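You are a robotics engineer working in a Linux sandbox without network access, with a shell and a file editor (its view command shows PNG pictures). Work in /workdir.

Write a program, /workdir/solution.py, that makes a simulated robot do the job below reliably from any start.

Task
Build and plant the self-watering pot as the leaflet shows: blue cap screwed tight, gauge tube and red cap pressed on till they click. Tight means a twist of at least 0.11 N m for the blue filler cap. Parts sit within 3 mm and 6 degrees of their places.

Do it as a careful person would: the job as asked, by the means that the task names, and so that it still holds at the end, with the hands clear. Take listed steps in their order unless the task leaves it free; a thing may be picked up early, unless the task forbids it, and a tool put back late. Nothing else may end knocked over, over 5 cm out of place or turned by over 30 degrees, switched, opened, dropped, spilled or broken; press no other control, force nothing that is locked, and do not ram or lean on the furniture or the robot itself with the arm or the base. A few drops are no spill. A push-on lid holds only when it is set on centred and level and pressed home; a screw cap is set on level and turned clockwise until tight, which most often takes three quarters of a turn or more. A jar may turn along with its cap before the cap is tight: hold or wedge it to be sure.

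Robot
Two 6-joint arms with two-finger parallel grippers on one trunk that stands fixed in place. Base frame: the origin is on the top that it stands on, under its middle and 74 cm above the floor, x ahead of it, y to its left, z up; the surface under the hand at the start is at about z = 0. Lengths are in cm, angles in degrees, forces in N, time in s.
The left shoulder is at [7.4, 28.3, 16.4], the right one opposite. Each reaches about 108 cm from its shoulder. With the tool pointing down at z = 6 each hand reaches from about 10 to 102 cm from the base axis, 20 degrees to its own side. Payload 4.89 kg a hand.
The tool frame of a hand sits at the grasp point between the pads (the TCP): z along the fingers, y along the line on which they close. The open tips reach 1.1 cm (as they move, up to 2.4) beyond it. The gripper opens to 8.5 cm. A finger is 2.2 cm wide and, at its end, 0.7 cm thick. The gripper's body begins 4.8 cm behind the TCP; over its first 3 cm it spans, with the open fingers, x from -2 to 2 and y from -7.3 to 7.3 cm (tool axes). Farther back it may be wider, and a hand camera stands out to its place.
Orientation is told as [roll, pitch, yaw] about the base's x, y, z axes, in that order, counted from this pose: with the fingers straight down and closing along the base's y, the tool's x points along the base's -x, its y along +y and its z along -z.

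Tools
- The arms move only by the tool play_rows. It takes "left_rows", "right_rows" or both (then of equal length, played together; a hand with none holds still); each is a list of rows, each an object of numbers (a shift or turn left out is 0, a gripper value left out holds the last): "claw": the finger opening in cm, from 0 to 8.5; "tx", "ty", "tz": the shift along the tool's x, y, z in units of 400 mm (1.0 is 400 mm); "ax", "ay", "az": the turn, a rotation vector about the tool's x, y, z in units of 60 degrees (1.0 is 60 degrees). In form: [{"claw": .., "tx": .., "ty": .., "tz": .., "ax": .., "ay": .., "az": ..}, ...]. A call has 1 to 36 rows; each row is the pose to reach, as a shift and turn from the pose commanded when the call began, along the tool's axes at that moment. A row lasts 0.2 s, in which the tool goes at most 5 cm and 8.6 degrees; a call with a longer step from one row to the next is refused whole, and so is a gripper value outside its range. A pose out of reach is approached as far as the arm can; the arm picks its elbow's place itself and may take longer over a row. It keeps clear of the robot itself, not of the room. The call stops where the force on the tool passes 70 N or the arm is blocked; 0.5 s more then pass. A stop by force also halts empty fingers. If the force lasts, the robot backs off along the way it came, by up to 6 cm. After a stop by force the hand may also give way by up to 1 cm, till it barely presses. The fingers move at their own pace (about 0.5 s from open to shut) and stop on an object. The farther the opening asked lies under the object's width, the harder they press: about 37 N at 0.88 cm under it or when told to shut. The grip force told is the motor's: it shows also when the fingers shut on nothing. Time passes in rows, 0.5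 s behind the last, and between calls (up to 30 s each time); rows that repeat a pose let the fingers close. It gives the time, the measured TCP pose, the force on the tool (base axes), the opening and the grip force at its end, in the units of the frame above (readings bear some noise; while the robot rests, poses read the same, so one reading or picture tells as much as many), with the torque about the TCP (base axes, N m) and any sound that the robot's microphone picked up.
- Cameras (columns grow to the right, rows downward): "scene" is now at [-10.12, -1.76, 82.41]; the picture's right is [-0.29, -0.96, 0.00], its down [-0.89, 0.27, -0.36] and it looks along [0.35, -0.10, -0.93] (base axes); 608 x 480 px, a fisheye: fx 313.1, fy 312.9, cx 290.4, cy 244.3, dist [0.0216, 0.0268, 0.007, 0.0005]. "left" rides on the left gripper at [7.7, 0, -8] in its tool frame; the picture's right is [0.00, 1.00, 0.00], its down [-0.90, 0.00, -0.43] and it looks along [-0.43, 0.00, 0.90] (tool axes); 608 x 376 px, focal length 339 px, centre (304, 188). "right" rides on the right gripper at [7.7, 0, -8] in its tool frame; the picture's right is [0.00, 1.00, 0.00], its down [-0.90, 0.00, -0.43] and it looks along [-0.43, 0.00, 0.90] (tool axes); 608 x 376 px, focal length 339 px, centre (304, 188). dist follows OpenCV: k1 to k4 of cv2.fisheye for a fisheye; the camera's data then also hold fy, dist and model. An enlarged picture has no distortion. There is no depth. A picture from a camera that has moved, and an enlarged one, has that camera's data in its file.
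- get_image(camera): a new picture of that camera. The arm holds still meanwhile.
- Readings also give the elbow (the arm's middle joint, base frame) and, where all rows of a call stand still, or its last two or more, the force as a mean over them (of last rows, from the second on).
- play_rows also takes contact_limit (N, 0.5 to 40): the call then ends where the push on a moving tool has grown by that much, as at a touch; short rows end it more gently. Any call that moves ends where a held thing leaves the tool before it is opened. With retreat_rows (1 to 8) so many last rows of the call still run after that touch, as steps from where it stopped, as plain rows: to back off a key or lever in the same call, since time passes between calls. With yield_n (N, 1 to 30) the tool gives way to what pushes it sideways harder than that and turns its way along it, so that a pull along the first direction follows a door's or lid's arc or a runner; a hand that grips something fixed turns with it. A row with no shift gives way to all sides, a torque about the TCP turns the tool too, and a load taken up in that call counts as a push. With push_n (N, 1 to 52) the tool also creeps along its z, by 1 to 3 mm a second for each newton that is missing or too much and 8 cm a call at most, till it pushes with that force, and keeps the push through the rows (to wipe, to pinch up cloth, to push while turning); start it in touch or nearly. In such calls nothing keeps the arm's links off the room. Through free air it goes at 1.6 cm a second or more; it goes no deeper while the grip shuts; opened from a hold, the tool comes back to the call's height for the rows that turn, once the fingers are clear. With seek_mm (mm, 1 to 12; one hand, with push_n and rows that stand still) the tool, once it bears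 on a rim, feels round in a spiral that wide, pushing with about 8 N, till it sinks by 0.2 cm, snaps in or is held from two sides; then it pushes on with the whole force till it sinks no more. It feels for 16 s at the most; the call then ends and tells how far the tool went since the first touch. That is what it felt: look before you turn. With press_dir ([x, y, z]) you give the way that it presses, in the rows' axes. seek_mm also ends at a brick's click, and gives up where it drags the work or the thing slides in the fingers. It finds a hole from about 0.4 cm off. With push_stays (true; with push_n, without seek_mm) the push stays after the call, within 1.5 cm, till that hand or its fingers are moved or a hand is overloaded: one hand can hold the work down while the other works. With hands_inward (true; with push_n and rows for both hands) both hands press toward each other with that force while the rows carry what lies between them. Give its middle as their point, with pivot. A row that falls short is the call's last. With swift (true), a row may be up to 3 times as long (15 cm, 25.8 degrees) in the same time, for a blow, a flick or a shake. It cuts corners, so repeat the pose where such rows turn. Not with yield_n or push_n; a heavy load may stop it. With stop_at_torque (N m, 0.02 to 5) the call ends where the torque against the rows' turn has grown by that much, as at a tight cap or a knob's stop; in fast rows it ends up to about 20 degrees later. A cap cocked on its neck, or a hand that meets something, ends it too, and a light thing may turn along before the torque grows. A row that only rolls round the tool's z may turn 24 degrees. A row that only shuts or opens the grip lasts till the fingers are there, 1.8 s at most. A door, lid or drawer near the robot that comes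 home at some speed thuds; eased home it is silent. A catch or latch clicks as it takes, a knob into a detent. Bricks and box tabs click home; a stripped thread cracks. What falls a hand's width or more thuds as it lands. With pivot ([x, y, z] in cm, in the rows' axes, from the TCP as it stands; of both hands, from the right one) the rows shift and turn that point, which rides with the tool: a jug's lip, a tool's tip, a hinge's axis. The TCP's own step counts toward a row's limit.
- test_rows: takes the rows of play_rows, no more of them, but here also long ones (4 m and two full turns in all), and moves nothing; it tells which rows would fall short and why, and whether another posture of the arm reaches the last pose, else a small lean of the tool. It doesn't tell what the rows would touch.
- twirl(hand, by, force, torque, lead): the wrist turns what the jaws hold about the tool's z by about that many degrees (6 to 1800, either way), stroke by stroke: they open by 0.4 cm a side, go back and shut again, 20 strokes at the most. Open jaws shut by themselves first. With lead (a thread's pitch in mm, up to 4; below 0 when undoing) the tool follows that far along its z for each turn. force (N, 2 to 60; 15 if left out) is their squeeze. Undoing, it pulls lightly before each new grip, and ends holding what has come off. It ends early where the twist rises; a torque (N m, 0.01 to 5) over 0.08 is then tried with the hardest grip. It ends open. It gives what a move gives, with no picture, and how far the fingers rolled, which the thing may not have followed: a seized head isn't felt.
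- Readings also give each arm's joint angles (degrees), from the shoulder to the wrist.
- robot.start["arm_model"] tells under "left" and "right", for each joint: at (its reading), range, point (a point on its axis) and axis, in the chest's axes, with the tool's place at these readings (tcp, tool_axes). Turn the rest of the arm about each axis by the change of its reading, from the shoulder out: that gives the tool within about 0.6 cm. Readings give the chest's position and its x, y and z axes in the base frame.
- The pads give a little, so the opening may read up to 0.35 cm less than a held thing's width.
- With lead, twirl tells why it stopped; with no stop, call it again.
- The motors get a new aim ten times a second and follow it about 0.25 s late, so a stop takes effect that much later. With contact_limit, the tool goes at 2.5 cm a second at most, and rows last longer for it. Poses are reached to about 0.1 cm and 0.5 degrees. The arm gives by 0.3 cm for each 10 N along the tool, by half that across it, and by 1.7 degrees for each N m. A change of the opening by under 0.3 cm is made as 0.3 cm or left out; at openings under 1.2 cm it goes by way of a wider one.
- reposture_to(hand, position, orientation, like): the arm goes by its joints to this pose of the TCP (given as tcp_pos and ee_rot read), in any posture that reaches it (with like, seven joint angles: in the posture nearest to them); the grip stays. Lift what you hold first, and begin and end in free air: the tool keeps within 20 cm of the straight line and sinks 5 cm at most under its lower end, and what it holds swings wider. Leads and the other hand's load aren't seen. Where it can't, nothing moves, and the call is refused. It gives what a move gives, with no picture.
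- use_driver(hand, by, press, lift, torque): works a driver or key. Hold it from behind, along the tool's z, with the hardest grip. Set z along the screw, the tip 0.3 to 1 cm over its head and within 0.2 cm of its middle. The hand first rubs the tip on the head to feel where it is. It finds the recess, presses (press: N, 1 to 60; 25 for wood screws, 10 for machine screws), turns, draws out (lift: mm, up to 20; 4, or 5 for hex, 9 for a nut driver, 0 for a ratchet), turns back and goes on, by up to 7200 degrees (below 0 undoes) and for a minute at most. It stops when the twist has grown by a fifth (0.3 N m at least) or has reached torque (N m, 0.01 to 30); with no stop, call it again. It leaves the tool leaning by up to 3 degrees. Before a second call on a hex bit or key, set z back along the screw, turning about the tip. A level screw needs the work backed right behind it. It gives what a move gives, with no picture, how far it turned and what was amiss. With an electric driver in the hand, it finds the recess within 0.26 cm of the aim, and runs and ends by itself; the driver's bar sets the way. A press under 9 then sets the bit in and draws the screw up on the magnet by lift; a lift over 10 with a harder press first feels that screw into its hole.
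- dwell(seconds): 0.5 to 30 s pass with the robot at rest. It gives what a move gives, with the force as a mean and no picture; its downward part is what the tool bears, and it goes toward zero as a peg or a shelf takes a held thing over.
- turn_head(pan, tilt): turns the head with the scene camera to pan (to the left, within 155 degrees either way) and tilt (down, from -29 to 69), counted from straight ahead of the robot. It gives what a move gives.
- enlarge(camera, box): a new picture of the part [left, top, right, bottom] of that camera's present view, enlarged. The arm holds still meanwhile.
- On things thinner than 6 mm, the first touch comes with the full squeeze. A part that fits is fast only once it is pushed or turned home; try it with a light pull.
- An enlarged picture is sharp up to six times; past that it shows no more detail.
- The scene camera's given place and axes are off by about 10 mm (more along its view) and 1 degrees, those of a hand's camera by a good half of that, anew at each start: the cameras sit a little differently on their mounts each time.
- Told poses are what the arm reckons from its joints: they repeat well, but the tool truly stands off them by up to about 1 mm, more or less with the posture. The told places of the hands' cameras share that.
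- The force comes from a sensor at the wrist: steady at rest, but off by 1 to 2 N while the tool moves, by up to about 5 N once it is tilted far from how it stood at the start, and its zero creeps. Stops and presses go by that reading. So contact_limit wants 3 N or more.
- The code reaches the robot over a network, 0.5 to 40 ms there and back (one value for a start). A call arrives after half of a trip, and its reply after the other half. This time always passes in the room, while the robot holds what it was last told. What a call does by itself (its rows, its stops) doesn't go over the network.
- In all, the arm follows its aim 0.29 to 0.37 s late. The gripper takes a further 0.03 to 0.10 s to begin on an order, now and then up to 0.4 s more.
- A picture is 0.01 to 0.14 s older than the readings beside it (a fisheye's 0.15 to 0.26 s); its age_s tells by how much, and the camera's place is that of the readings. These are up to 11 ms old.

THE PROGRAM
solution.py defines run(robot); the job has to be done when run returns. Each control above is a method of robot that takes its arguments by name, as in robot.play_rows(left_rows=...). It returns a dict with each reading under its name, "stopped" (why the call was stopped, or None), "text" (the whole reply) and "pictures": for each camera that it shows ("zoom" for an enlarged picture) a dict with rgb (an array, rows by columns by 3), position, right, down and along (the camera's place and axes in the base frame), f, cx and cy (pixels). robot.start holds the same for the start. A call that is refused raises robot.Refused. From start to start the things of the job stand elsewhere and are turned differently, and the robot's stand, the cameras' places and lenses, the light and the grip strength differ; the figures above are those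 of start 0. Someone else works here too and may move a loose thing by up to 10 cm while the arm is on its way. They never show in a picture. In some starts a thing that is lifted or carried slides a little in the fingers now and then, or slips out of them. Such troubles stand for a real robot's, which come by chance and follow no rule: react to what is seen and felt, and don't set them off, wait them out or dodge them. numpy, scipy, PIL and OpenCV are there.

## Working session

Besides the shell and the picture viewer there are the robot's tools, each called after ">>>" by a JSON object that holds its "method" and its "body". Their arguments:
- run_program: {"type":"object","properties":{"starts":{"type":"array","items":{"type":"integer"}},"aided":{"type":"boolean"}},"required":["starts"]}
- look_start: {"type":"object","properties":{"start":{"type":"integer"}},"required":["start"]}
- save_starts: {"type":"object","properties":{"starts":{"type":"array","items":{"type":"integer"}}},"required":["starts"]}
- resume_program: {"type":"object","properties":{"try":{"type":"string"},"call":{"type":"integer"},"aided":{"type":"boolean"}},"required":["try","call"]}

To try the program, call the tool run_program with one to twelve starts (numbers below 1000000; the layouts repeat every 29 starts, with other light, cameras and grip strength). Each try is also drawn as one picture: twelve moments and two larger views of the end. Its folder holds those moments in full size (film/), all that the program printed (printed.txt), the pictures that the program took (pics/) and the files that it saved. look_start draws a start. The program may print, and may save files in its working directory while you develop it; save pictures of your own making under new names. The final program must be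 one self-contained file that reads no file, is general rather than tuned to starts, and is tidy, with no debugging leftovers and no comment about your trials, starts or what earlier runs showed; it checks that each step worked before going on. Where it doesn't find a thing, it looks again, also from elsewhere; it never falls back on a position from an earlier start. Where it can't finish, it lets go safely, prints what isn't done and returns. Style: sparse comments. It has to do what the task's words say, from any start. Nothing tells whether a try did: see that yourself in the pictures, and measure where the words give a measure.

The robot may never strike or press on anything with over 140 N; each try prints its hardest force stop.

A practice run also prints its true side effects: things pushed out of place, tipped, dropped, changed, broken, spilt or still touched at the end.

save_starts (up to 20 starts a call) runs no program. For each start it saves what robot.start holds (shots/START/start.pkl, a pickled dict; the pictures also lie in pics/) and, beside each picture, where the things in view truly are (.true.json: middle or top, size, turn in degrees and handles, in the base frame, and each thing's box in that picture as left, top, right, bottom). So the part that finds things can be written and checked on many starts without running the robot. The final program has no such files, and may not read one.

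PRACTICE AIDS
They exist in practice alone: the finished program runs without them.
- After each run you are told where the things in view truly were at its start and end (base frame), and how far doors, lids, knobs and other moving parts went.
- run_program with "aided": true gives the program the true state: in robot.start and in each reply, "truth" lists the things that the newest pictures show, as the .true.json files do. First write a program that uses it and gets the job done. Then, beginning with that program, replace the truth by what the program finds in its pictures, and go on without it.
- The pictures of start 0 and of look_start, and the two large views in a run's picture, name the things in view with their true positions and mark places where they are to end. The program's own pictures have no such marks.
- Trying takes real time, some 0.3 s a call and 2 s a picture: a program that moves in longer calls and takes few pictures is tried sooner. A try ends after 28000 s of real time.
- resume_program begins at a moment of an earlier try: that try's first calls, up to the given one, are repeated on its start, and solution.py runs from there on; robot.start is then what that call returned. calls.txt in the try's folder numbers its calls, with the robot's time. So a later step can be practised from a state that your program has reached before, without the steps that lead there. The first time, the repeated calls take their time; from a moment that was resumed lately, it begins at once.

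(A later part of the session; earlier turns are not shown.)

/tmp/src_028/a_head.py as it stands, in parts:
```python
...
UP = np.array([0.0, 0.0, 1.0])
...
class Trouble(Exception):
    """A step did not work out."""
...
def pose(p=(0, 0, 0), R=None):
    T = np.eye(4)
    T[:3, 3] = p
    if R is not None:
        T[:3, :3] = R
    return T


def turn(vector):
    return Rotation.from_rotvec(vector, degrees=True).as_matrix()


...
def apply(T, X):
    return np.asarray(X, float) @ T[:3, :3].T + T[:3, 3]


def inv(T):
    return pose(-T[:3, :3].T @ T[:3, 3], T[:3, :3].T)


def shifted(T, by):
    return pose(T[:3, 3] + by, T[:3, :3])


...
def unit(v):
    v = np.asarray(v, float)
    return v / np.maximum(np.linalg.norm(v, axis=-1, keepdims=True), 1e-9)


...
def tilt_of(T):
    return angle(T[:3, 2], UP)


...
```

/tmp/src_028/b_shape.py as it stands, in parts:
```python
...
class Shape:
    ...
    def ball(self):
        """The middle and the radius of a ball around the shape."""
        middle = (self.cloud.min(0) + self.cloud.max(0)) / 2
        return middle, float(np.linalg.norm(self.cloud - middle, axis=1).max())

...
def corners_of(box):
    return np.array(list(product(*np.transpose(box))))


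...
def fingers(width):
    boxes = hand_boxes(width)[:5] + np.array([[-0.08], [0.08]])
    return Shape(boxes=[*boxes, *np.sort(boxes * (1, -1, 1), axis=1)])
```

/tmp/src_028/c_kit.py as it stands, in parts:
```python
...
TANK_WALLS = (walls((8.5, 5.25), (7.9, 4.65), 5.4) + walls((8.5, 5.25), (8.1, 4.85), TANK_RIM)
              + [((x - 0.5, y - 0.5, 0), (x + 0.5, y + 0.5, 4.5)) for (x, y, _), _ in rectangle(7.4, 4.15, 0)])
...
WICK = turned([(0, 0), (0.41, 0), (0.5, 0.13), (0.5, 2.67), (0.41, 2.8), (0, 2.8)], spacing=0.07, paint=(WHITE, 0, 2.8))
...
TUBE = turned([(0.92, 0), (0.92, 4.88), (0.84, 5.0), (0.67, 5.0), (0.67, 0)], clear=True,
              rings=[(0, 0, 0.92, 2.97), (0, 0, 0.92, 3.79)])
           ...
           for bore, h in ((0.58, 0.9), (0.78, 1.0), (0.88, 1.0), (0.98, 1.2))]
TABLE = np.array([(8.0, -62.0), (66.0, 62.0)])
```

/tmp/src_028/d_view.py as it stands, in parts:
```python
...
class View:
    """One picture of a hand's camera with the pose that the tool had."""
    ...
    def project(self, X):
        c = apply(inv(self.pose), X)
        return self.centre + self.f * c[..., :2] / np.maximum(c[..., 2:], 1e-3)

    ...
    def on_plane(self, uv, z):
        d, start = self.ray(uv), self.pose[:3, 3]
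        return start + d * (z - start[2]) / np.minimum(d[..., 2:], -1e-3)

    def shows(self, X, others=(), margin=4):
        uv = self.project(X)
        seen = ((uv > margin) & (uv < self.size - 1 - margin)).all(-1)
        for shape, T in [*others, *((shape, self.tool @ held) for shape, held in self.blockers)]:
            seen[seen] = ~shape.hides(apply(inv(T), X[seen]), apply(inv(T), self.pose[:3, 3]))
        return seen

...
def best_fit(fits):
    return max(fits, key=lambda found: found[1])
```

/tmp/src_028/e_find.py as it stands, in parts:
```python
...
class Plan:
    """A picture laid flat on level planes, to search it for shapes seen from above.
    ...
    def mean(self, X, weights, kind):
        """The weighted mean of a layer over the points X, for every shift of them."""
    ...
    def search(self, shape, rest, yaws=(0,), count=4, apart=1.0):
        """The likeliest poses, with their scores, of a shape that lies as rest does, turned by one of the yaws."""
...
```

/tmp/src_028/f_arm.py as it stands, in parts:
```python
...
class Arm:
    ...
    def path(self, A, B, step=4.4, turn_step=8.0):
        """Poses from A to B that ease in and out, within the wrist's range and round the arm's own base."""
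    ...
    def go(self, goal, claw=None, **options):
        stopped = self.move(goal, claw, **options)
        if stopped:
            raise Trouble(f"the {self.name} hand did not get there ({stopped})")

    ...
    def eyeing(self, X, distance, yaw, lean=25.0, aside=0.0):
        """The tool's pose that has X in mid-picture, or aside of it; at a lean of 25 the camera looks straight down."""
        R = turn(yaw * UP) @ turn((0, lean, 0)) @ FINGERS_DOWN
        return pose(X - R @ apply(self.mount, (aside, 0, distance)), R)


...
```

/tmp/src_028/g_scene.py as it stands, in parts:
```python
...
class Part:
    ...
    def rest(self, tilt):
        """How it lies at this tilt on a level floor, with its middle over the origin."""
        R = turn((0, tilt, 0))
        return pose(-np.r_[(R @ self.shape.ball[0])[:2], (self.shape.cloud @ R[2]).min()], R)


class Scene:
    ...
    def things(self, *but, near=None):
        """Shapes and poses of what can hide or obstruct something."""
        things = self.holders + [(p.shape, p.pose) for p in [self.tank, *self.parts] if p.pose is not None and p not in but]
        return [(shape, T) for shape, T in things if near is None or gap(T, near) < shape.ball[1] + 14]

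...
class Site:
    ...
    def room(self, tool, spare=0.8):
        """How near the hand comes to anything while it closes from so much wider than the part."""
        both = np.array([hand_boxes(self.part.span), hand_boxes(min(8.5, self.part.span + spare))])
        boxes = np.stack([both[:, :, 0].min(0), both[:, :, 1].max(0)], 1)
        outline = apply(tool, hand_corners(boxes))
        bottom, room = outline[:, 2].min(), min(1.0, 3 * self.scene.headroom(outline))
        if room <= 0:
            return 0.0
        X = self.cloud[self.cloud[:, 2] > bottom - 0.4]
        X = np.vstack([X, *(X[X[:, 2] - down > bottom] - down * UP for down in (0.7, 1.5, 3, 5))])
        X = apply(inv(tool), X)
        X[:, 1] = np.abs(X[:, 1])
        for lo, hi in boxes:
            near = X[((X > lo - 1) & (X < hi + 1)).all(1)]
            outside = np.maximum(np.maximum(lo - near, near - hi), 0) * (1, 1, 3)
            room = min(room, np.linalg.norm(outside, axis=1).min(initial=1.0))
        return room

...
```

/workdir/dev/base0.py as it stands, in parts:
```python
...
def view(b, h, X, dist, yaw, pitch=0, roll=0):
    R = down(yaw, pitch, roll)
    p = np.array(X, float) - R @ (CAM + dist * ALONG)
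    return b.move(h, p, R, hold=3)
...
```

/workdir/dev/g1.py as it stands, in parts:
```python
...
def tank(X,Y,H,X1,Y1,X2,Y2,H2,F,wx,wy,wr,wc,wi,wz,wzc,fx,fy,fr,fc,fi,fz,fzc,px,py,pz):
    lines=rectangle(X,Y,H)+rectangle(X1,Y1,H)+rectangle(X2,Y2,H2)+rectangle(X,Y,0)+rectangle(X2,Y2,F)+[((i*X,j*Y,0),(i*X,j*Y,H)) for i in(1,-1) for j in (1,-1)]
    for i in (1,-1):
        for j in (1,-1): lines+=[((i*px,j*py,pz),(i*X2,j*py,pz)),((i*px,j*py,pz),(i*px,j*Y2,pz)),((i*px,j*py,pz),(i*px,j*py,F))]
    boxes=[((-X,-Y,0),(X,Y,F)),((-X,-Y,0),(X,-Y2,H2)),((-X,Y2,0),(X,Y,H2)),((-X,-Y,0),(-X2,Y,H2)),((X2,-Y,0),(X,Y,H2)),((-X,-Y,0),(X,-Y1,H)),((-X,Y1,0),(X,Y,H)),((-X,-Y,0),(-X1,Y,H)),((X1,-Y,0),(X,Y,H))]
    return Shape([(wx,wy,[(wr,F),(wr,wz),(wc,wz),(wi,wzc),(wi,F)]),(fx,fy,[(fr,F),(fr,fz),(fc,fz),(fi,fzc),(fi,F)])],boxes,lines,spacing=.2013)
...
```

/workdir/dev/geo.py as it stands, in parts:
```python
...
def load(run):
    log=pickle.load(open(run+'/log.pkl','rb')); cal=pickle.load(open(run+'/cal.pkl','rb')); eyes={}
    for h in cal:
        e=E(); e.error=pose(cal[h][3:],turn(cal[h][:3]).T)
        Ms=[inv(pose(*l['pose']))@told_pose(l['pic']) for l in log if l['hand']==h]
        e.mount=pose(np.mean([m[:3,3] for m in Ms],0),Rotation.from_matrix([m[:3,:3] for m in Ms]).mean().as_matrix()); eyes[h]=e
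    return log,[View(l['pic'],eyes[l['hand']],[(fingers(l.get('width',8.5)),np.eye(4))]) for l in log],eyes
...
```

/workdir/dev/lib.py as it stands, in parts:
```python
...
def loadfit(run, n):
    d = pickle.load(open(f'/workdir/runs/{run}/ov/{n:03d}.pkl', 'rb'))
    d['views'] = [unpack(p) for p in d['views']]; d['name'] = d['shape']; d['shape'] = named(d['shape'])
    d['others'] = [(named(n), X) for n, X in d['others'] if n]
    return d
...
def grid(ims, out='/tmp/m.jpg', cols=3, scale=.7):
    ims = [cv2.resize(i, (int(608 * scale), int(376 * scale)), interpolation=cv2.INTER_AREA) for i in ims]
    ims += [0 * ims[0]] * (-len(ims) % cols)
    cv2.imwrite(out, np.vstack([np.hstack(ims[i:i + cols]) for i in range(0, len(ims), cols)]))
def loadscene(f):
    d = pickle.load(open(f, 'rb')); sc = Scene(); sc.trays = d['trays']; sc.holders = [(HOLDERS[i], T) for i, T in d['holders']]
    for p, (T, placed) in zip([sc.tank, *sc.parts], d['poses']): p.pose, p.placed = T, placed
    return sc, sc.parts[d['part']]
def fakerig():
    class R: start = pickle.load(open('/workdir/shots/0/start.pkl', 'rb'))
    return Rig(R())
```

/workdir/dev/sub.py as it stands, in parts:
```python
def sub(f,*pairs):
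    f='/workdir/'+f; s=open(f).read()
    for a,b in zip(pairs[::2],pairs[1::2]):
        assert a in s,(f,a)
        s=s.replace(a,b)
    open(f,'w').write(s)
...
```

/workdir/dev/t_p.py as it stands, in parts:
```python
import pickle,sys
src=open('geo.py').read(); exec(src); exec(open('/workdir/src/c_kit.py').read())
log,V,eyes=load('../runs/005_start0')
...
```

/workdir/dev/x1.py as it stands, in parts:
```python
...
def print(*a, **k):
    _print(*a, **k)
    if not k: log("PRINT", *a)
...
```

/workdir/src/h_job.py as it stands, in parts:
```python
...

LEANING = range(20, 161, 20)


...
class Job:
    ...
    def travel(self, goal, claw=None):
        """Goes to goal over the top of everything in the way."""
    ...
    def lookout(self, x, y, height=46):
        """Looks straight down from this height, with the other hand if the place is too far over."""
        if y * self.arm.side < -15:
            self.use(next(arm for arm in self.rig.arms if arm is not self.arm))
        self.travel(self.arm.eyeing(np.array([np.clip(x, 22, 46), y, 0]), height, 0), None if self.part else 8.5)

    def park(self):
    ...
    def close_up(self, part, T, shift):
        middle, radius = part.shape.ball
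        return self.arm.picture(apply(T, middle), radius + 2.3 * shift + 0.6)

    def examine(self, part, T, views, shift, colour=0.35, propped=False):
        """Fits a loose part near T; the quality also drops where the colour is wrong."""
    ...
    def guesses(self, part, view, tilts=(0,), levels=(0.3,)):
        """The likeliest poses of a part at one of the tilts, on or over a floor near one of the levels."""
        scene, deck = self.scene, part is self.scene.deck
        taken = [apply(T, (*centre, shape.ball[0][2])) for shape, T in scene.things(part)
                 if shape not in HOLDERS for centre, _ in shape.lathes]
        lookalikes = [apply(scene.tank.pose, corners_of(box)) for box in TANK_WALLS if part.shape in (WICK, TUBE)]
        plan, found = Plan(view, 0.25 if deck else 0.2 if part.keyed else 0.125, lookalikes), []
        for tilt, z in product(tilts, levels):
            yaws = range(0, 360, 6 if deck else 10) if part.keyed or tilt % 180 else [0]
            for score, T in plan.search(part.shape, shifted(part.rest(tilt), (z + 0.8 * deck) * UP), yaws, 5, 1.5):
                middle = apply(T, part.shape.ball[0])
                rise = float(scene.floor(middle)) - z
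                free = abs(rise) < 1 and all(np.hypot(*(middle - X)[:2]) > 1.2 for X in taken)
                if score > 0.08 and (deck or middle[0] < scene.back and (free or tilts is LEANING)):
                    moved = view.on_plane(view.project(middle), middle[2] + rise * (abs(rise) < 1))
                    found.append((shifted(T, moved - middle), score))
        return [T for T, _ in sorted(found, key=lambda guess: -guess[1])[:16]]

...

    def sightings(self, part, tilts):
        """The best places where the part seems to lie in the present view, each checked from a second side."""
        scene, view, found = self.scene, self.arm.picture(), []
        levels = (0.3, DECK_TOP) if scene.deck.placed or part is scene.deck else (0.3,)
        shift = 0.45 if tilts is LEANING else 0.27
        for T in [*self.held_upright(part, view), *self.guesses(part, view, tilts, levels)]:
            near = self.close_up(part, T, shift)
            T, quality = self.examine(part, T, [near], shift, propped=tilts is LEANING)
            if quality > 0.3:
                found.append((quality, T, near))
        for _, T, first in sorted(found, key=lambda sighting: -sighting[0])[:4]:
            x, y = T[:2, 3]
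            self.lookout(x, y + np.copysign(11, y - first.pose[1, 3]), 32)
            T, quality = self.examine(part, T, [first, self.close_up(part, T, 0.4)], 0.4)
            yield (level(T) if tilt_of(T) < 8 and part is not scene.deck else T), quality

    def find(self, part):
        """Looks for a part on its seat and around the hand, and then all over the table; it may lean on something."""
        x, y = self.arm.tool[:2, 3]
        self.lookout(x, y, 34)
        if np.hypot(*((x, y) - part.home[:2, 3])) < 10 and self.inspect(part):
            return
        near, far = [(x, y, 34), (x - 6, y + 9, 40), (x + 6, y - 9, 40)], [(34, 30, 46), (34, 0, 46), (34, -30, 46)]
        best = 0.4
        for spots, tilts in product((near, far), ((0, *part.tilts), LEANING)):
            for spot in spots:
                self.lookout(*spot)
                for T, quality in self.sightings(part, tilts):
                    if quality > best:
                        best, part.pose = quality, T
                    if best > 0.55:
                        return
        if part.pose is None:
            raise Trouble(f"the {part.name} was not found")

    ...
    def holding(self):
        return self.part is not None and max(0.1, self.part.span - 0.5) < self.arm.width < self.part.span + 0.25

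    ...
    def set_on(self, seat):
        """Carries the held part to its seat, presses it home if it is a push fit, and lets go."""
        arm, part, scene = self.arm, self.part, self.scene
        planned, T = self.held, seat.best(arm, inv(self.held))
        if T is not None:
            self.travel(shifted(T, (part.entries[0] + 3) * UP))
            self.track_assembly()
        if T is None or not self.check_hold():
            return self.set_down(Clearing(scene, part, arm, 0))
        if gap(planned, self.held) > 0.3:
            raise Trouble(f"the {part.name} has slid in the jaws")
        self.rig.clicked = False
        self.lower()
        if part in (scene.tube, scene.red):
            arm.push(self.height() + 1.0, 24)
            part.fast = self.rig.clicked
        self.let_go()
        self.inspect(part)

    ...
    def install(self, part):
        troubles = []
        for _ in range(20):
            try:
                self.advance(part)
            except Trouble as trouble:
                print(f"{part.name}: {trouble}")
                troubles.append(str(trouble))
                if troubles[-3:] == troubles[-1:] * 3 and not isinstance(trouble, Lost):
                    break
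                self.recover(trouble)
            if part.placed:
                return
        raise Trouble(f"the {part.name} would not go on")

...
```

View /workdir/runs/029_start55005/film.png

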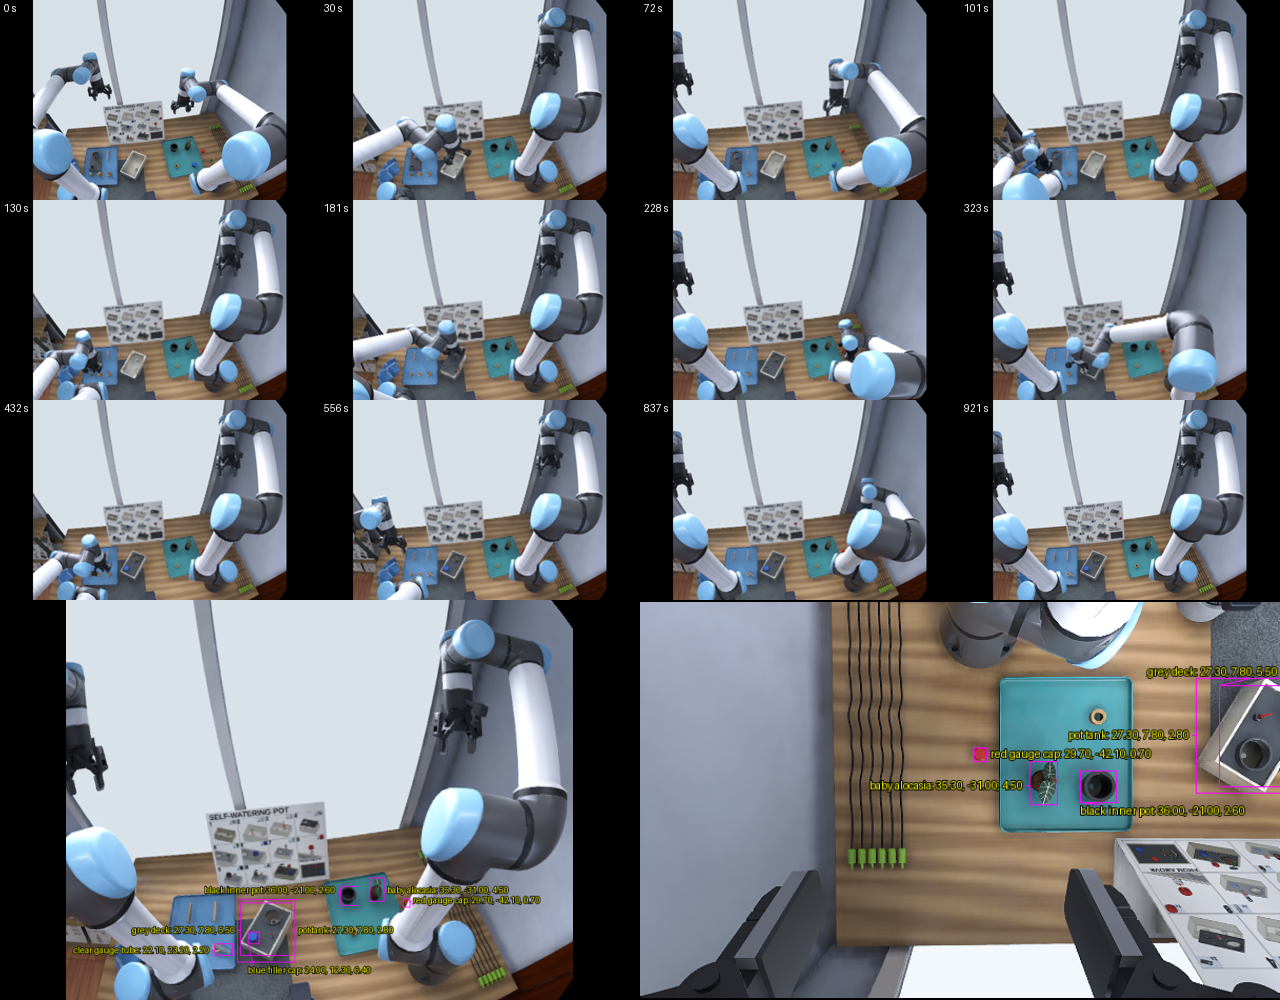

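```bash
cd /workdir && for s in 40006 43008 45010 47011 48012 55004 55005 41007; do echo "## $s"; awk '/FOUND/{print "   " $0; n++; if(n>=2) exit} /sightings2/{if (substr($5,2)+0>0.36) print}' runs/029_start$s/log.txt | sed 's/ d \[.*\] t/ t/' | cut -c1-150; done; ls runs/029_start55005/pics | sed -n '100,104p'; grep -n "434\.\|43[5-9]\.\|44[0-9]\." runs/029_start55005/calls.txt | head
```

```text
## 40006
 151.6 #48 sightings2 WICK q0.43 p0.70 n185 at [40.39 -5.56  4.56] t165
 153.0 #49 sightings2 WICK q0.48 p0.76 n186 at [40.65 -4.86  2.05] t15
 185.5 #67 sightings2 WICK q0.45 p0.56 n187 at [40.74 -6.12  1.96] t15
 186.9 #68 sightings2 WICK q0.44 p0.60 n186 at [40.34 -5.49  4.69] t165
 301.9 #107 sightings2 WICK q0.49 p0.61 n179 at [40.78 -5.92  1.9 ] t11
 303.3 #108 sightings2 WICK q0.52 p0.53 n178 at [40.38 -5.58  4.63] t168
    336.3 FOUND wick (array([40.6 , -5.76,  3.26]), 168) TRUE [40.4, -5.5, 3.1] yaw -75.0 tilt 0 z [1.7, 4.5]
## 43008
 314.8 #133 sightings2 STRAINER q0.49 p0.62 n207 at [25.12 -4.16  6.28] t13
 358.5 #153 sightings2 STRAINER q0.44 p0.36 n234 at [24.79 -5.52  5.67] t18
 360.0 #154 sightings2 STRAINER q0.40 p0.56 n234 at [24.98 -5.96  6.76] t32
 399.9 #174 sightings2 STRAINER q0.40 p0.34 n233 at [23.7  -3.22  5.68] t19
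 401.3 #175 sightings2 STRAINER q0.37 p0.45 n232 at [23.18 -2.75  6.21] t33
 527.0 #213 sightings2 STRAINER q0.40 p0.36 n218 at [23.23 -4.79  5.63] t17
 528.4 #214 sightings2 STRAINER q0.42 p0.44 n233 at [22.59 -4.91  6.7 ] t33
    573.9 FOUND strainer (array([24.76, -4.24,  7.89]), 13) TRUE [24.3, -4.2, 8.0] yaw -66.0 tilt 0 z [6.3, 9.6]
## 45010
 443.6 #123 sightings2 TUBE q0.38 p1.00 n444 at [41.42 -5.28  5.29] t6
 464.3 #136 sightings2 TUBE q0.38 p1.00 n425 at [41.3  -5.01  5.16] t9
 500.7 #153 sightings2 TUBE q0.53 p1.00 n422 at [41.83 -5.64 10.16] t161
 596.0 #194 sightings2 TUBE q0.62 p1.00 n430 at [40.77 -4.4   5.43] t19
    596.0 FOUND gauge tube (array([41.31, -5.03,  7.78]), 19) TRUE [41.3, -5.0, 7.8] yaw -121.0 tilt 19 z [5.1, 10.6]
## 47011
 560.3 #178 sightings2 POT q0.39 p0.47 n251 at [36.71  1.2   7.82] t82
 561.8 #179 sightings2 POT q0.55 p0.61 n186 at [38.52  1.27  7.33] t82
    561.8 FOUND inner pot (array([40.64,  1.08,  7.64]), 82) TRUE [38.2, 2.0, 6.9] yaw -53.0 tilt 29 z [3.2, 10.7]
 605.3 #197 sightings2 POT q0.38 p0.49 n312 at [40.95  1.37  7.51] t80
 625.9 #210 sightings2 POT q0.47 p0.64 n196 at [38.56  1.97  6.83] t80
 627.5 #211 sightings2 POT q0.38 p0.44 n201 at [38.64  3.74  7.27] t80
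 685.3 #239 sightings2 POT q0.39 p0.47 n151 at [38.54  2.03  2.74] t81
 686.8 #240 sightings2 POT q0.65 p0.57 n314 at [39.32  1.78  5.11] t29
    686.8 FOUND inner pot (array([38.29,  2.02,  6.98]), 29) TRUE [38.2, 2.0, 6.9] yaw -53.0 tilt 29 z [3.2, 10.7]
## 48012
 762.7 #256 sightings2 PLANT q0.37 p1.00 n53 at [25.53 -2.92  8.45] t162
 907.4 #320 sightings2 PLANT q0.38 p0.22 n161 at [22.59 -2.22  6.91] t88
 959.0 #341 sightings2 PLANT q0.38 p0.37 n16 at [27.08  2.82  3.22] t98
1041.3 #376 sightings2 PLANT q1.00 p1.00 n0 at [21.69 -0.14  2.94] t98
   1041.3 FOUND plant (array([25.71, -0.78,  2.54]), 98) TRUE [24.9, -3.6, 7.7] yaw 108.0 tilt 0 z [3.6, 11.8]
1261.8 #448 sightings2 PLANT q0.37 p0.20 n157 at [22.59 -2.12  6.6 ] t84
1311.6 #468 sightings2 PLANT q0.37 p0.49 n63 at [25.42  2.81  5.24] t110
1313.1 #469 sightings2 PLANT q0.37 p0.11 n36 at [25.68  2.42  4.28] t99
1314.6 #470 sightings2 PLANT q0.39 p0.08 n31 at [24.19  2.05  3.8 ] t97
1398.1 #506 sightings2 PLANT q0.81 p0.00 n7 at [21.58 -0.67  2.29] t80
   1398.1 FOUND plant (array([25.61, -1.12,  2.87]), 80) TRUE [24.9, -3.6, 7.7] yaw 108.0 tilt 0 z [3.6, 11.8]
## 55004
 445.1 #134 sightings2 TUBE q0.50 p1.00 n395 at [27.68 26.25  0.76] t2
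 462.6 #149 sightings2 TUBE q0.48 p1.00 n415 at [27.67 26.37  1.38] t1
 464.0 #150 sightings2 TUBE q0.48 p1.00 n414 at [27.66 26.37  1.38] t1
 467.6 #151 sightings2 TUBE q0.38 p1.00 n409 at [15.78 42.1   0.04] t91
 480.3 #162 sightings2 TUBE q0.43 p1.00 n422 at [27.62 26.51  1.09] t0
 525.4 #183 sightings2 TUBE q0.39 p1.00 n460 at [27.63 25.56 11.48] t171
 612.4 #225 sightings2 TUBE q0.41 p1.00 n460 at [26.97 27.8   1.65] t18
 626.3 #237 sightings2 TUBE q0.48 p1.00 n460 at [27.67 26.41  1.56] t0
 642.5 #248 sightings2 TUBE q0.37 p1.00 n427 at [27.45 27.29  0.73] t3
    808.1 FOUND gauge tube (array([27.68, 26.25,  3.26]), 0) TRUE [27.6, 26.4, 4.1] yaw -84.0 tilt 0 z [1.6, 6.6]
## 55005
    782.1 FOUND gauge tube None TRUE [22.1, 23.2, 2.2] yaw 31.0 tilt 113 z [0.1, 4.2]
    885.9 FOUND gauge tube None TRUE [22.1, 23.2, 2.2] yaw 31.0 tilt 113 z [0.1, 4.2]
## 41007
 160.1 #61 sightings2 FLOAT q0.47 p0.56 n237 at [31.08 -2.77  2.57] t87
 167.8 #69 sightings2 FLOAT q0.37 p0.43 n217 at [30.97 -2.87  1.75] t92
 175.6 #76 sightings2 FLOAT q0.41 p0.56 n251 at [31.18 -2.97  2.2 ] t89
 204.6 #93 sightings2 FLOAT q0.73 p0.66 n251 at [30.95 -3.08  1.82] t62
    204.6 FOUND float (array([30.06, -6.27,  3.59]), 62) TRUE [30.1, -6.2, 3.7] yaw -126.0 tilt 58 z [0.9, 6.5]
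 368.1 #129 sightings2 FLOAT q0.75 p0.64 n255 at [30.93 -3.15  1.74] t59
    368.1 FOUND float (array([30.06, -6.23,  3.69]), 59) TRUE [30.1, -6.2, 3.7] yaw -126.0 tilt 58 z [0.9, 6.5]
115_zoom.png
118_zoom.json
118_zoom.png
123_left.json
123_left.png
249:249 434.5 s play_rows
250:250 435.9 s play_rows
251:251 438.3 s play_rows
252:252 440.6 s play_rows
253:253 441.8 s play_rows
254:254 441.8 s get_image
255:255 445.1 s enlarge
256:256 445.2 s enlarge
257:257 445.3 s enlarge
258:258 445.4 s enlarge
```

```bash
cd /workdir && ls runs/029_start55005/pics | grep -n "^25[3-9]\|^26" | head -6; python3 - <<'EOF'
exec(open('/workdir/dev/lib.py').read())
import os
ims=[]
for f in sorted(glob.glob('runs/029_start55005/pics/*_left.png'),key=lambda s:int(os.path.basename(s).split('_')[0])):
    n=int(os.path.basename(f).split('_')[0])
    if 250<n<330: ims.append(cv2.imread(f)); print(f)
ims=ims[:3]
ims+=[cv2.imread('runs/029_start41007/ov/%03d.jpg'%n) for n in (61,93)]
ims+=[cv2.imread('runs/029_start55004/ov/%03d.jpg'%n) for n in (149,)]
grid(ims)
EOF
ls runs/029_start55005/pics | wc -l; cat runs/029_start55005/pics/123_left.json
```

```text
181:267_right.json
182:267_right.png
183:268_zoom.json
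184:268_zoom.png
runs/029_start55005/pics/292_left.png
runs/029_start55005/pics/312_left.png
720
{"position": [22.38, 9.97, 21.8], "right": [0.8813, 0.4725, -0.0067], "down": [0.4668, -0.8682, 0.1678], "along": [0.0735, -0.1511, -0.9858], "f": 338.8, "cx": 304.0, "cy": 188.0, "age_s": 0.133}
```

View /tmp/m.jpg

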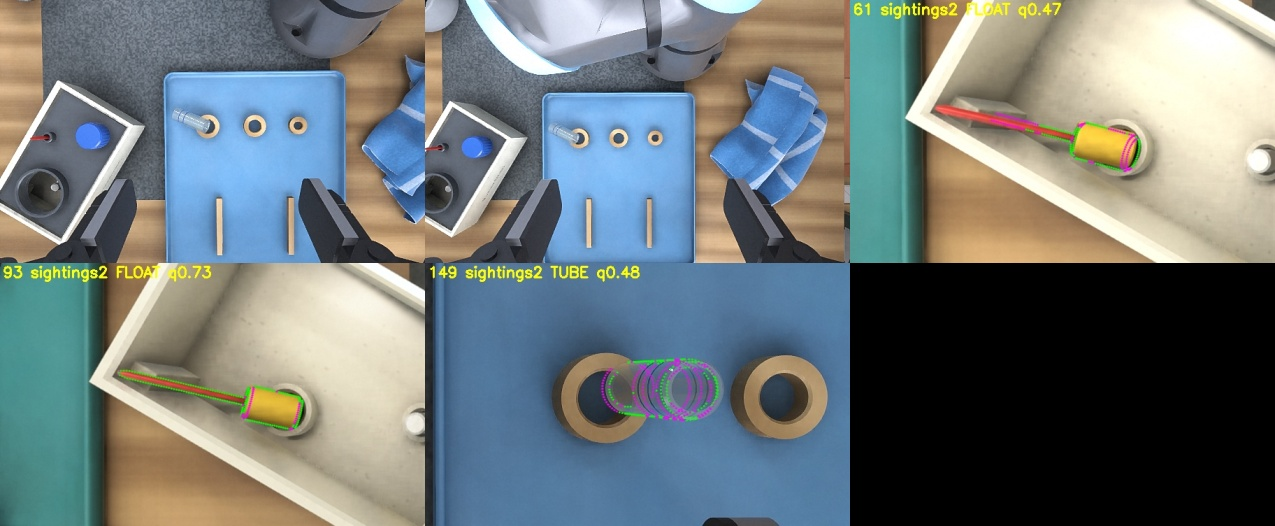

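```bash
cd /workdir && cat >> dev/lib.py <<'EOF'
def picview(f, width=8.5):
    j = json.load(open(f[:-4] + '.json')); A = Rotation.from_matrix(np.array([j['right'], j['down'], j['along']]).T).as_matrix()
    mount = fakerig().arms[0].mount; cam = pose(j['position'], A)
    return View(dict(j, rgb=cv2.imread(f)[..., ::-1].copy()), cam @ inv(mount), mount, [(fingers(width), np.eye(4))])
EOF
cat > /tmp/w4.py <<'EOF'
exec(open('/workdir/dev/lib.py').read())
import time
f=sorted(glob.glob('runs/029_start55005/ov/scene_*.pkl')); print(f[-2:])
sc,part=loadscene(f[-1]); part.pose=None; print(part.name)
print([x for x in sorted(glob.glob('runs/029_start55005/pics/*_left.png'))][-12:])
v=picview('runs/029_start55005/pics/292_left.png')
plan=Plan(v,.125,[apply(sc.tank.pose, corners_of(box)) for box in TANK_WALLS])
for tilt in (0,20,40,60,80,90,100,120,140,160):
  for z in (0.3,5.1):
    R=plan.search(TUBE,shifted(part.rest(tilt),z*UP),range(0,360,10),5,1.5)
    print(tilt,z,' | '.join('%.2f%s %s'%(s,'*'*int(np.hypot(*(apply(T,TUBE.ball[0])[:2]-(22.1,23.2)))<1.5),apply(T,TUBE.ball[0])[:2].round()) for s,T in R))
EOF
python3 /tmp/w4.py; grep "sightings1" runs/029_start55005/log.txt | head -32 | sed 's/ d \[.*\] t/ t/'
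```

```text
['runs/029_start55005/ov/scene_0254.pkl', 'runs/029_start55005/ov/scene_0402.pkl']
gauge tube
['runs/029_start55005/pics/143_left.png', 'runs/029_start55005/pics/168_left.png', 'runs/029_start55005/pics/292_left.png', 'runs/029_start55005/pics/312_left.png', 'runs/029_start55005/pics/330_left.png', 'runs/029_start55005/pics/345_left.png', 'runs/029_start55005/pics/373_left.png', 'runs/029_start55005/pics/399_left.png', 'runs/029_start55005/pics/427_left.png', 'runs/029_start55005/pics/441_left.png', 'runs/029_start55005/pics/463_left.png', 'runs/029_start55005/pics/491_left.png']
0 0.3 0.54 [23. 32.] | 0.41 [23. 37.] | 0.38 [23. 26.] | 0.22 [24. 12.] | 0.21 [38. 46.]
0 5.1 0.55 [23. 31.] | 0.44 [23. 35.] | 0.39 [23. 26.] | 0.21 [24. 14.] | 0.21 [36. 43.]
20 0.3 0.67 [23. 38.] | 0.54 [23. 32.] | 0.34 [23. 31.] | 0.29 [22. 36.] | 0.26 [31. 39.]
20 5.1 0.76 [23. 36.] | 0.58 [23. 31.] | 0.33 [24. 13.] | 0.31 [23. 26.] | 0.29 [22. 34.]
40 0.3 0.44 [23. 38.] | 0.42 [23. 33.] | 0.36 [22. 32.] | 0.34 [24. 32.] | 0.34 [30.  5.]
40 5.1 0.45 [23. 36.] | 0.40 [23. 32.] | 0.37 [30. 10.] | 0.35 [22. 31.] | 0.32 [24. 36.]
60 0.3 0.29 [31. 41.] | 0.27 [23. 36.] | 0.26 [33. 40.] | 0.26 [30.  5.] | 0.26 [35. 48.]
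60 5.1 0.33 [18. 44.] | 0.32 [20. 44.] | 0.32 [30.  8.] | 0.28 [27. 46.] | 0.27 [23. 30.]
80 0.3 0.35 [23. 36.] | 0.33 [36. 13.] | 0.32 [36. 41.] | 0.32 [23. 25.] | 0.32 [23. 30.]
80 5.1 0.34 [37. 19.] | 0.34 [30. 19.] | 0.33 [23. 33.] | 0.32 [33. 39.] | 0.32 [23. 30.]
90 0.3 0.41 [23. 25.] | 0.33 [23. 34.] | 0.32 [31. 42.] | 0.30 [38. 51.] | 0.29 [37. 18.]
90 5.1 0.36 [23. 30.] | 0.33* [22. 24.] | 0.33 [23. 33.] | 0.31 [31. 19.] | 0.30 [37. 19.]
100 0.3 0.38 [23. 34.] | 0.36 [23. 25.] | 0.34 [38. 18.] | 0.33 [23. 36.] | 0.32 [19. 32.]
100 5.1 0.38 [37. 19.] | 0.34 [23. 33.] | 0.34 [32. 13.] | 0.34 [23. 30.] | 0.34 [34. 37.]
120 0.3 0.28 [23. 25.] | 0.27 [25. 47.] | 0.26 [23. 33.] | 0.26 [31. 41.] | 0.26 [33. 39.]
120 5.1 0.32 [20. 44.] | 0.30 [18. 44.] | 0.30 [23. 33.] | 0.27 [24. 44.] | 0.27 [23. 38.]
140 0.3 0.40 [23. 31.] | 0.39 [24. 37.] | 0.35 [22. 31.] | 0.34 [22. 37.] | 0.32 [30.  5.]
140 5.1 0.45 [23. 35.] | 0.39 [23. 30.] | 0.38 [30. 10.] | 0.36 [22. 36.] | 0.35 [22. 31.]
160 0.3 0.63 [23. 37.] | 0.61 [23. 32.] | 0.39 [23. 33.] | 0.32 [31. 39.] | 0.30 [23. 39.]
160 5.1 0.70 [23. 36.] | 0.53 [23. 31.] | 0.38 [24. 32.] | 0.30 [23. 37.] | 0.28 [30. 37.]
 441.8 #123 sightings1 TUBE q0.32 p1.00 n364 at [23.  25.5  0.4] t0
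 441.8 #124 sightings1 TUBE q0.33 p1.00 n314 at [22.94 31.32  0.4 ] t0
 441.8 #125 sightings1 TUBE q0.31 p1.00 n318 at [21.69 22.25  1.47] t93
 441.8 #126 sightings1 TUBE q0.14 p1.00 n450 at [23.04 36.11  0.4 ] t0
 441.8 #127 sightings1 TUBE q0.31 p1.00 n364 at [23.  25.5  0.4] t0
 441.8 #128 sightings1 TUBE q0.15 p1.00 n460 at [31.23 39.11  1.31] t90
 441.8 #129 sightings1 TUBE q0.14 p1.00 n357 at [22.86 36.2   1.24] t88
 441.8 #130 sightings1 TUBE q0.26 p1.00 n403 at [36.15 53.28  0.91] t90
 441.8 #131 sightings1 TUBE q0.13 p1.00 n394 at [16.42 25.5   1.3 ] t89
 457.4 #136 sightings1 TUBE q0.32 p1.00 n358 at [22.91 25.95  0.4 ] t0
 457.4 #137 sightings1 TUBE q0.35 p1.00 n316 at [22.86 32.24  0.4 ] t0
 457.4 #138 sightings1 TUBE q0.26 p1.00 n272 at [23.1  38.01  0.4 ] t0
 457.4 #139 sightings1 TUBE q0.15 p1.00 n460 at [34.04 58.25  0.9 ] t90
 457.4 #140 sightings1 TUBE q0.20 p1.00 n348 at [22.6  33.49  1.4 ] t92
 457.4 #141 sightings1 TUBE q0.34 p1.00 n405 at [28.35 58.7   1.16] t95
 457.4 #142 sightings1 TUBE q0.24 p1.00 n433 at [10.61 29.02  0.93] t90
 457.4 #143 sightings1 TUBE q0.14 p1.00 n451 at [30.87 49.41  0.91] t90
 457.4 #144 sightings1 TUBE q0.29 p1.00 n343 at [22.93 26.21  0.4 ] t0
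 457.4 #145 sightings1 TUBE q0.14 p1.00 n460 at [11.21 37.52  0.  ] t0
 475.1 #149 sightings1 TUBE q0.21 p1.00 n383 at [23.28 25.09  0.4 ] t0
 475.1 #150 sightings1 TUBE q0.22 p1.00 n425 at [23.57 30.46  0.4 ] t0
 475.1 #151 sightings1 TUBE q0.18 p1.00 n455 at [23.42 35.98  0.4 ] t0
 475.1 #152 sightings1 TUBE q0.37 p1.00 n407 at [32.48 14.46  0.78] t87
 475.1 #153 sightings1 TUBE q0.18 p1.00 n460 at [38.37 31.96  1.34] t90
 475.1 #154 sightings1 TUBE q0.30 p1.00 n375 at [21.66 22.56  1.32] t90
 475.1 #155 sightings1 TUBE q0.25 p1.00 n460 at [43.45 -1.48  0.86] t89
 475.1 #156 sightings1 TUBE q0.14 p1.00 n453 at [39.16 30.27  1.32] t90
 475.1 #157 sightings1 TUBE q0.26 p1.00 n383 at [23.39 24.9   0.4 ] t0
 475.1 #158 sightings1 TUBE q0.19 p1.00 n429 at [29.1  7.3  5.1] t0
 485.6 #160 sightings1 TUBE q0.36 p1.00 n364 at [22.98 25.53  0.91] t1
 485.6 #161 sightings1 TUBE q0.47 p1.00 n364 at [22.84 36.64  4.99] t20
 485.6 #162 sightings1 TUBE q0.41 p1.00 n364 at [23.12 34.47 10.71] t158
```

```bash
cd /workdir && cat > /tmp/ed3.py <<'EOF'
exec(open('/workdir/dev/sub.py').read())
H='src/h_job.py'
sub(H,'LEANING = range(20, 161, 20)\n','ANY_TILT = range(0, 181, 20)\n','LEANING','ANY_TILT',
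'''        self.travel(self.arm.eyeing(np.array([np.clip(x, 22, 46), y, 0]), height, 0), None if self.part else 8.5)
''','''        self.travel(self.arm.eyeing(np.r_[np.clip((x, y), *LOOKOUTS), 0], height, 0), None if self.part else 8.5)
''',
'''        lookalikes = [apply(scene.tank.pose, corners_of(box)) for box in TANK_WALLS if part.shape in (WICK, TUBE)]
''','''        lookalikes = [apply(scene.tank.pose, corners_of(box)) for box in TANK_WALLS if part.shape in (WICK, TUBE)]
        lookalikes += [apply(T, shape.points) for shape, T in scene.holders if part.shape.clear]
''',
'''                if score > 0.08 and (deck or middle[0] < scene.back and (free or tilts is ANY_TILT)):
                    moved = view.on_plane(view.project(middle), middle[2] + rise * (abs(rise) < 1))
                    found.append((shifted(T, moved - middle), score))
''','''                T = shifted(T, view.on_plane(view.project(middle), middle[2] + rise * (abs(rise) < 1)) - middle)
                shown = view.shows(apply(T, part.shape.points), scene.things(part, near=T)).mean() > 0.45
                if score > 0.08 and (deck or shown and middle[0] < scene.back and (free or tilts is ANY_TILT)):
                    found.append((T, score))
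''',
'''            self.lookout(x, y + np.copysign(11, y - first.pose[1, 3]), 32)
            T, quality = self.examine(part, T, [first, self.close_up(part, T, 0.4)], 0.4)
''','''            sides = np.clip((y - 11, y + 11), *LOOKOUTS[:, 1])
            self.lookout(x, max(sides, key=lambda side: abs(side - first.pose[1, 3])), 32)
            T, quality = self.confirm(part, T, [first, self.close_up(part, T, 0.7)])
''',
'''    def sightings(self, part, tilts):''','''    def confirm(self, part, T, views):
        """Fits a part to two views; if that is not convincing, it tries other heights, and then other tilts."""
        middle, best = pose(part.shape.ball[0]), self.examine(part, T, views, 0.4)
        sight = unit((T @ middle - views[0].pose)[:3, 3])
        if best[1] < 0.65:
            best = best_fit([best, *(self.examine(part, shifted(T, far * sight), views, 0.4) for far in (-2.4, -1.2, 1.2))])
        if best[1] < 0.65:
            turns = [*np.eye(3) * 12, *np.eye(3) * -12, (180, 0, 0)]
            starts = [best[0] @ middle @ pose(R=turn(by)) @ inv(middle) for by in turns]
            best = best_fit([best, *(self.examine(part, start, views, 0.4) for start in starts)])
        return best

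    def sightings(self, part, tilts):''',
'''                    if best > 0.55:
                        return
        if part.pose is None:''','''                    if best > 0.6:
                        return
            if best > 0.5 and tilts is ANY_TILT:
                return
        if part.pose is None:''',
'''            raise Trouble(f"the {part.name} has slid in the jaws")
''','''            return self.set_on(seat)
''',
'''                troubles.append(str(trouble))
                if troubles[-3:] == troubles[-1:] * 3 and not isinstance(trouble, Lost):
''','''                if not isinstance(trouble, Lost) and (self.holding() or not self.part):
                    troubles.append(re.sub(r"\\d", "", str(trouble)))
                if troubles and troubles.count(troubles[-1]) == 3:
''')
sub(H,'''            return self.set_on(seat)
''','''            return
''','''"""Carries the held part to its seat, presses it home if it is a push fit, and lets go."""''',
'''"""Carries the held part to its seat and, unless it has slid on the way, sets it on and lets go."""''')
sub('src/c_kit.py','TABLE = np.array([(8.0, -62.0), (66.0, 62.0)])','''TABLE = np.array([(8.0, -60.0), (66.0, 60.0)])
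LOOKOUTS, SIDE_LIMIT = np.array([(22, -50), (46, 50)]), 68''')
sub('src/g_scene.py','''        if room <= 0:
            return 0.0''','''        if room <= 0 or np.abs(outline[:, 1]).max() > SIDE_LIMIT:
            return 0.0''')
EOF
python3 /tmp/ed3.py && dev/build.sh dev/trace.py dev/x1.py dev/x4.py && cat > /tmp/w5.py <<'EOF'
exec(open('/workdir/dev/lib.py').read())
import time
class J(Job):
    def __init__(s,sc): s.scene=sc
f=sorted(glob.glob('runs/029_start55005/ov/scene_*.pkl'))
sc,part=loadscene(f[-1]); part.pose=None; job=J(sc)
for n in (292,312,330):
  v=picview('runs/029_start55005/pics/%d_left.png'%n)
  for tilts in ((0,90),ANY_TILT):
    t=time.time(); G=job.guesses(part,v,tilts,(.3,5.1))
    print(n,'%.0fs'%(time.time()-t),' '.join('%s%s t%.0f'%('***'*int(np.hypot(*(apply(T,TUBE.ball[0])[:2]-(22.1,23.2)))<1.5),apply(T,TUBE.ball[0])[:2].round(),tilt_of(T)) for T in G))
# two-view confirmations
for run,ns,idx in (('029_start40006',(48,49),0),('029_start43008',(133,),3),('029_start45010',(123,136,153),5),('029_start47011',(178,179,210),7),('029_start55004',(134,149,151),5),('029_start41007',(61,69),1),('029_start51002',None,1)):
    sc,_=loadscene(sorted(glob.glob('runs/%s/ov/scene_*.pkl'%run))[-1]); part=sc.parts[idx]; part.pose=None; job=J(sc)
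    for n in ns or ():
        d=loadfit(run,n); t=time.time(); T,q=job.confirm(part,d['T'],d['views'])
        print(run,n,part.name,'q%.2f'%q,apply(T,part.shape.ball[0]),'t%.0f'%tilt_of(T),'%.0fs'%(time.time()-t))
EOF
python3 /tmp/w5.py
```

```text
1708 solution.py
292 4s [31. 42.] t90 [38. 51.] t90 [37. 18.] t90 [31. 47.] t90 [19. 22.] t90 [23. 27.] t0 [24. 14.] t0 [38. 46.] t0 ***[22. 23.] t0 [29. 11.] t0
292 44s [30. 10.] t140 [37. 19.] t100 [30. 10.] t40 [38. 18.] t100 [32. 13.] t100 [37. 19.] t80 [30. 19.] t80 [34. 37.] t100 [32. 43.] t100 [18. 44.] t60 [30. 19.] t100 [36. 13.] t80 [24. 13.] t20 [31. 39.] t160 [20. 44.] t60 [33. 39.] t80
312 4s [32. 57.] t90 [30. 57.] t90 [31. 47.] t90 [37. 17.] t90 [35. 26.] t90 [12. 38.] t0 [23. 33.] t0 [24. 45.] t0 [24. 15.] t0 [23. 39.] t0
312 42s [11. 38.] t160 [14. 41.] t100 [10. 38.] t20 [32. 58.] t100 [35. 26.] t100 [14. 38.] t100 [11. 38.] t20 [24. 44.] t20 [24. 44.] t160 [35. 27.] t100 [13. 38.] t160 [24. 46.] t20 [24. 13.] t40 [32. 16.] t100 [13. 30.] t100 [30. 23.] t160
330 4s [32. 17.] t90 [38. 35.] t90 [45. -2.] t90 [27. 10.] t90 [41. 31.] t90 [29.  8.] t0 [31.  9.] t0 [22. 22.] t0
330 48s [32. 17.] t80 [38. 34.] t80 [38. 32.] t160 [31.  8.] t160 [44.  4.] t100 [37. 30.] t160 [38. 35.] t100 [32. 17.] t80 [32. 18.] t100 [45. -9.] t140 [43. 41.] t100 [31.  8.] t20 [30. 19.] t80 [37. 32.] t100 [31.  7.] t80 [32. 17.] t100
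029_start40006 48 wick q0.66 [40.42 -5.53  3.12] t179 1s
029_start40006 49 wick q0.68 [40.42 -5.53  3.17] t1 1s
029_start43008 133 strainer q0.88 [24.4  -4.33  7.86] t1 1s
029_start45010 123 gauge tube q0.45 [41.43 -4.93  7.89] t19 2s
029_start45010 136 gauge tube q0.65 [41.29 -5.    7.84] t19 2s
029_start45010 153 gauge tube q0.70 [41.29 -5.01  7.84] t19 1s
029_start47011 178 inner pot q0.40 [37.02  3.37  9.1 ] t81 2s
029_start47011 179 inner pot q0.57 [40.64  1.08  7.64] t82 2s
029_start47011 210 inner pot q0.47 [40.7   1.73  7.03] t80 2s
029_start55004 134 gauge tube q0.63 [27.67 26.39  4.08] t0 1s
029_start55004 149 gauge tube q0.60 [27.66 26.4   4.1 ] t0 1s
029_start55004 151 gauge tube q0.37 [18.28 42.09 -0.  ] t91 1s
029_start41007 61 float q0.61 [30.04 -6.4   3.31] t71 1s
029_start41007 69 float q0.42 [30.32 -6.59  2.01] t103 1s
```

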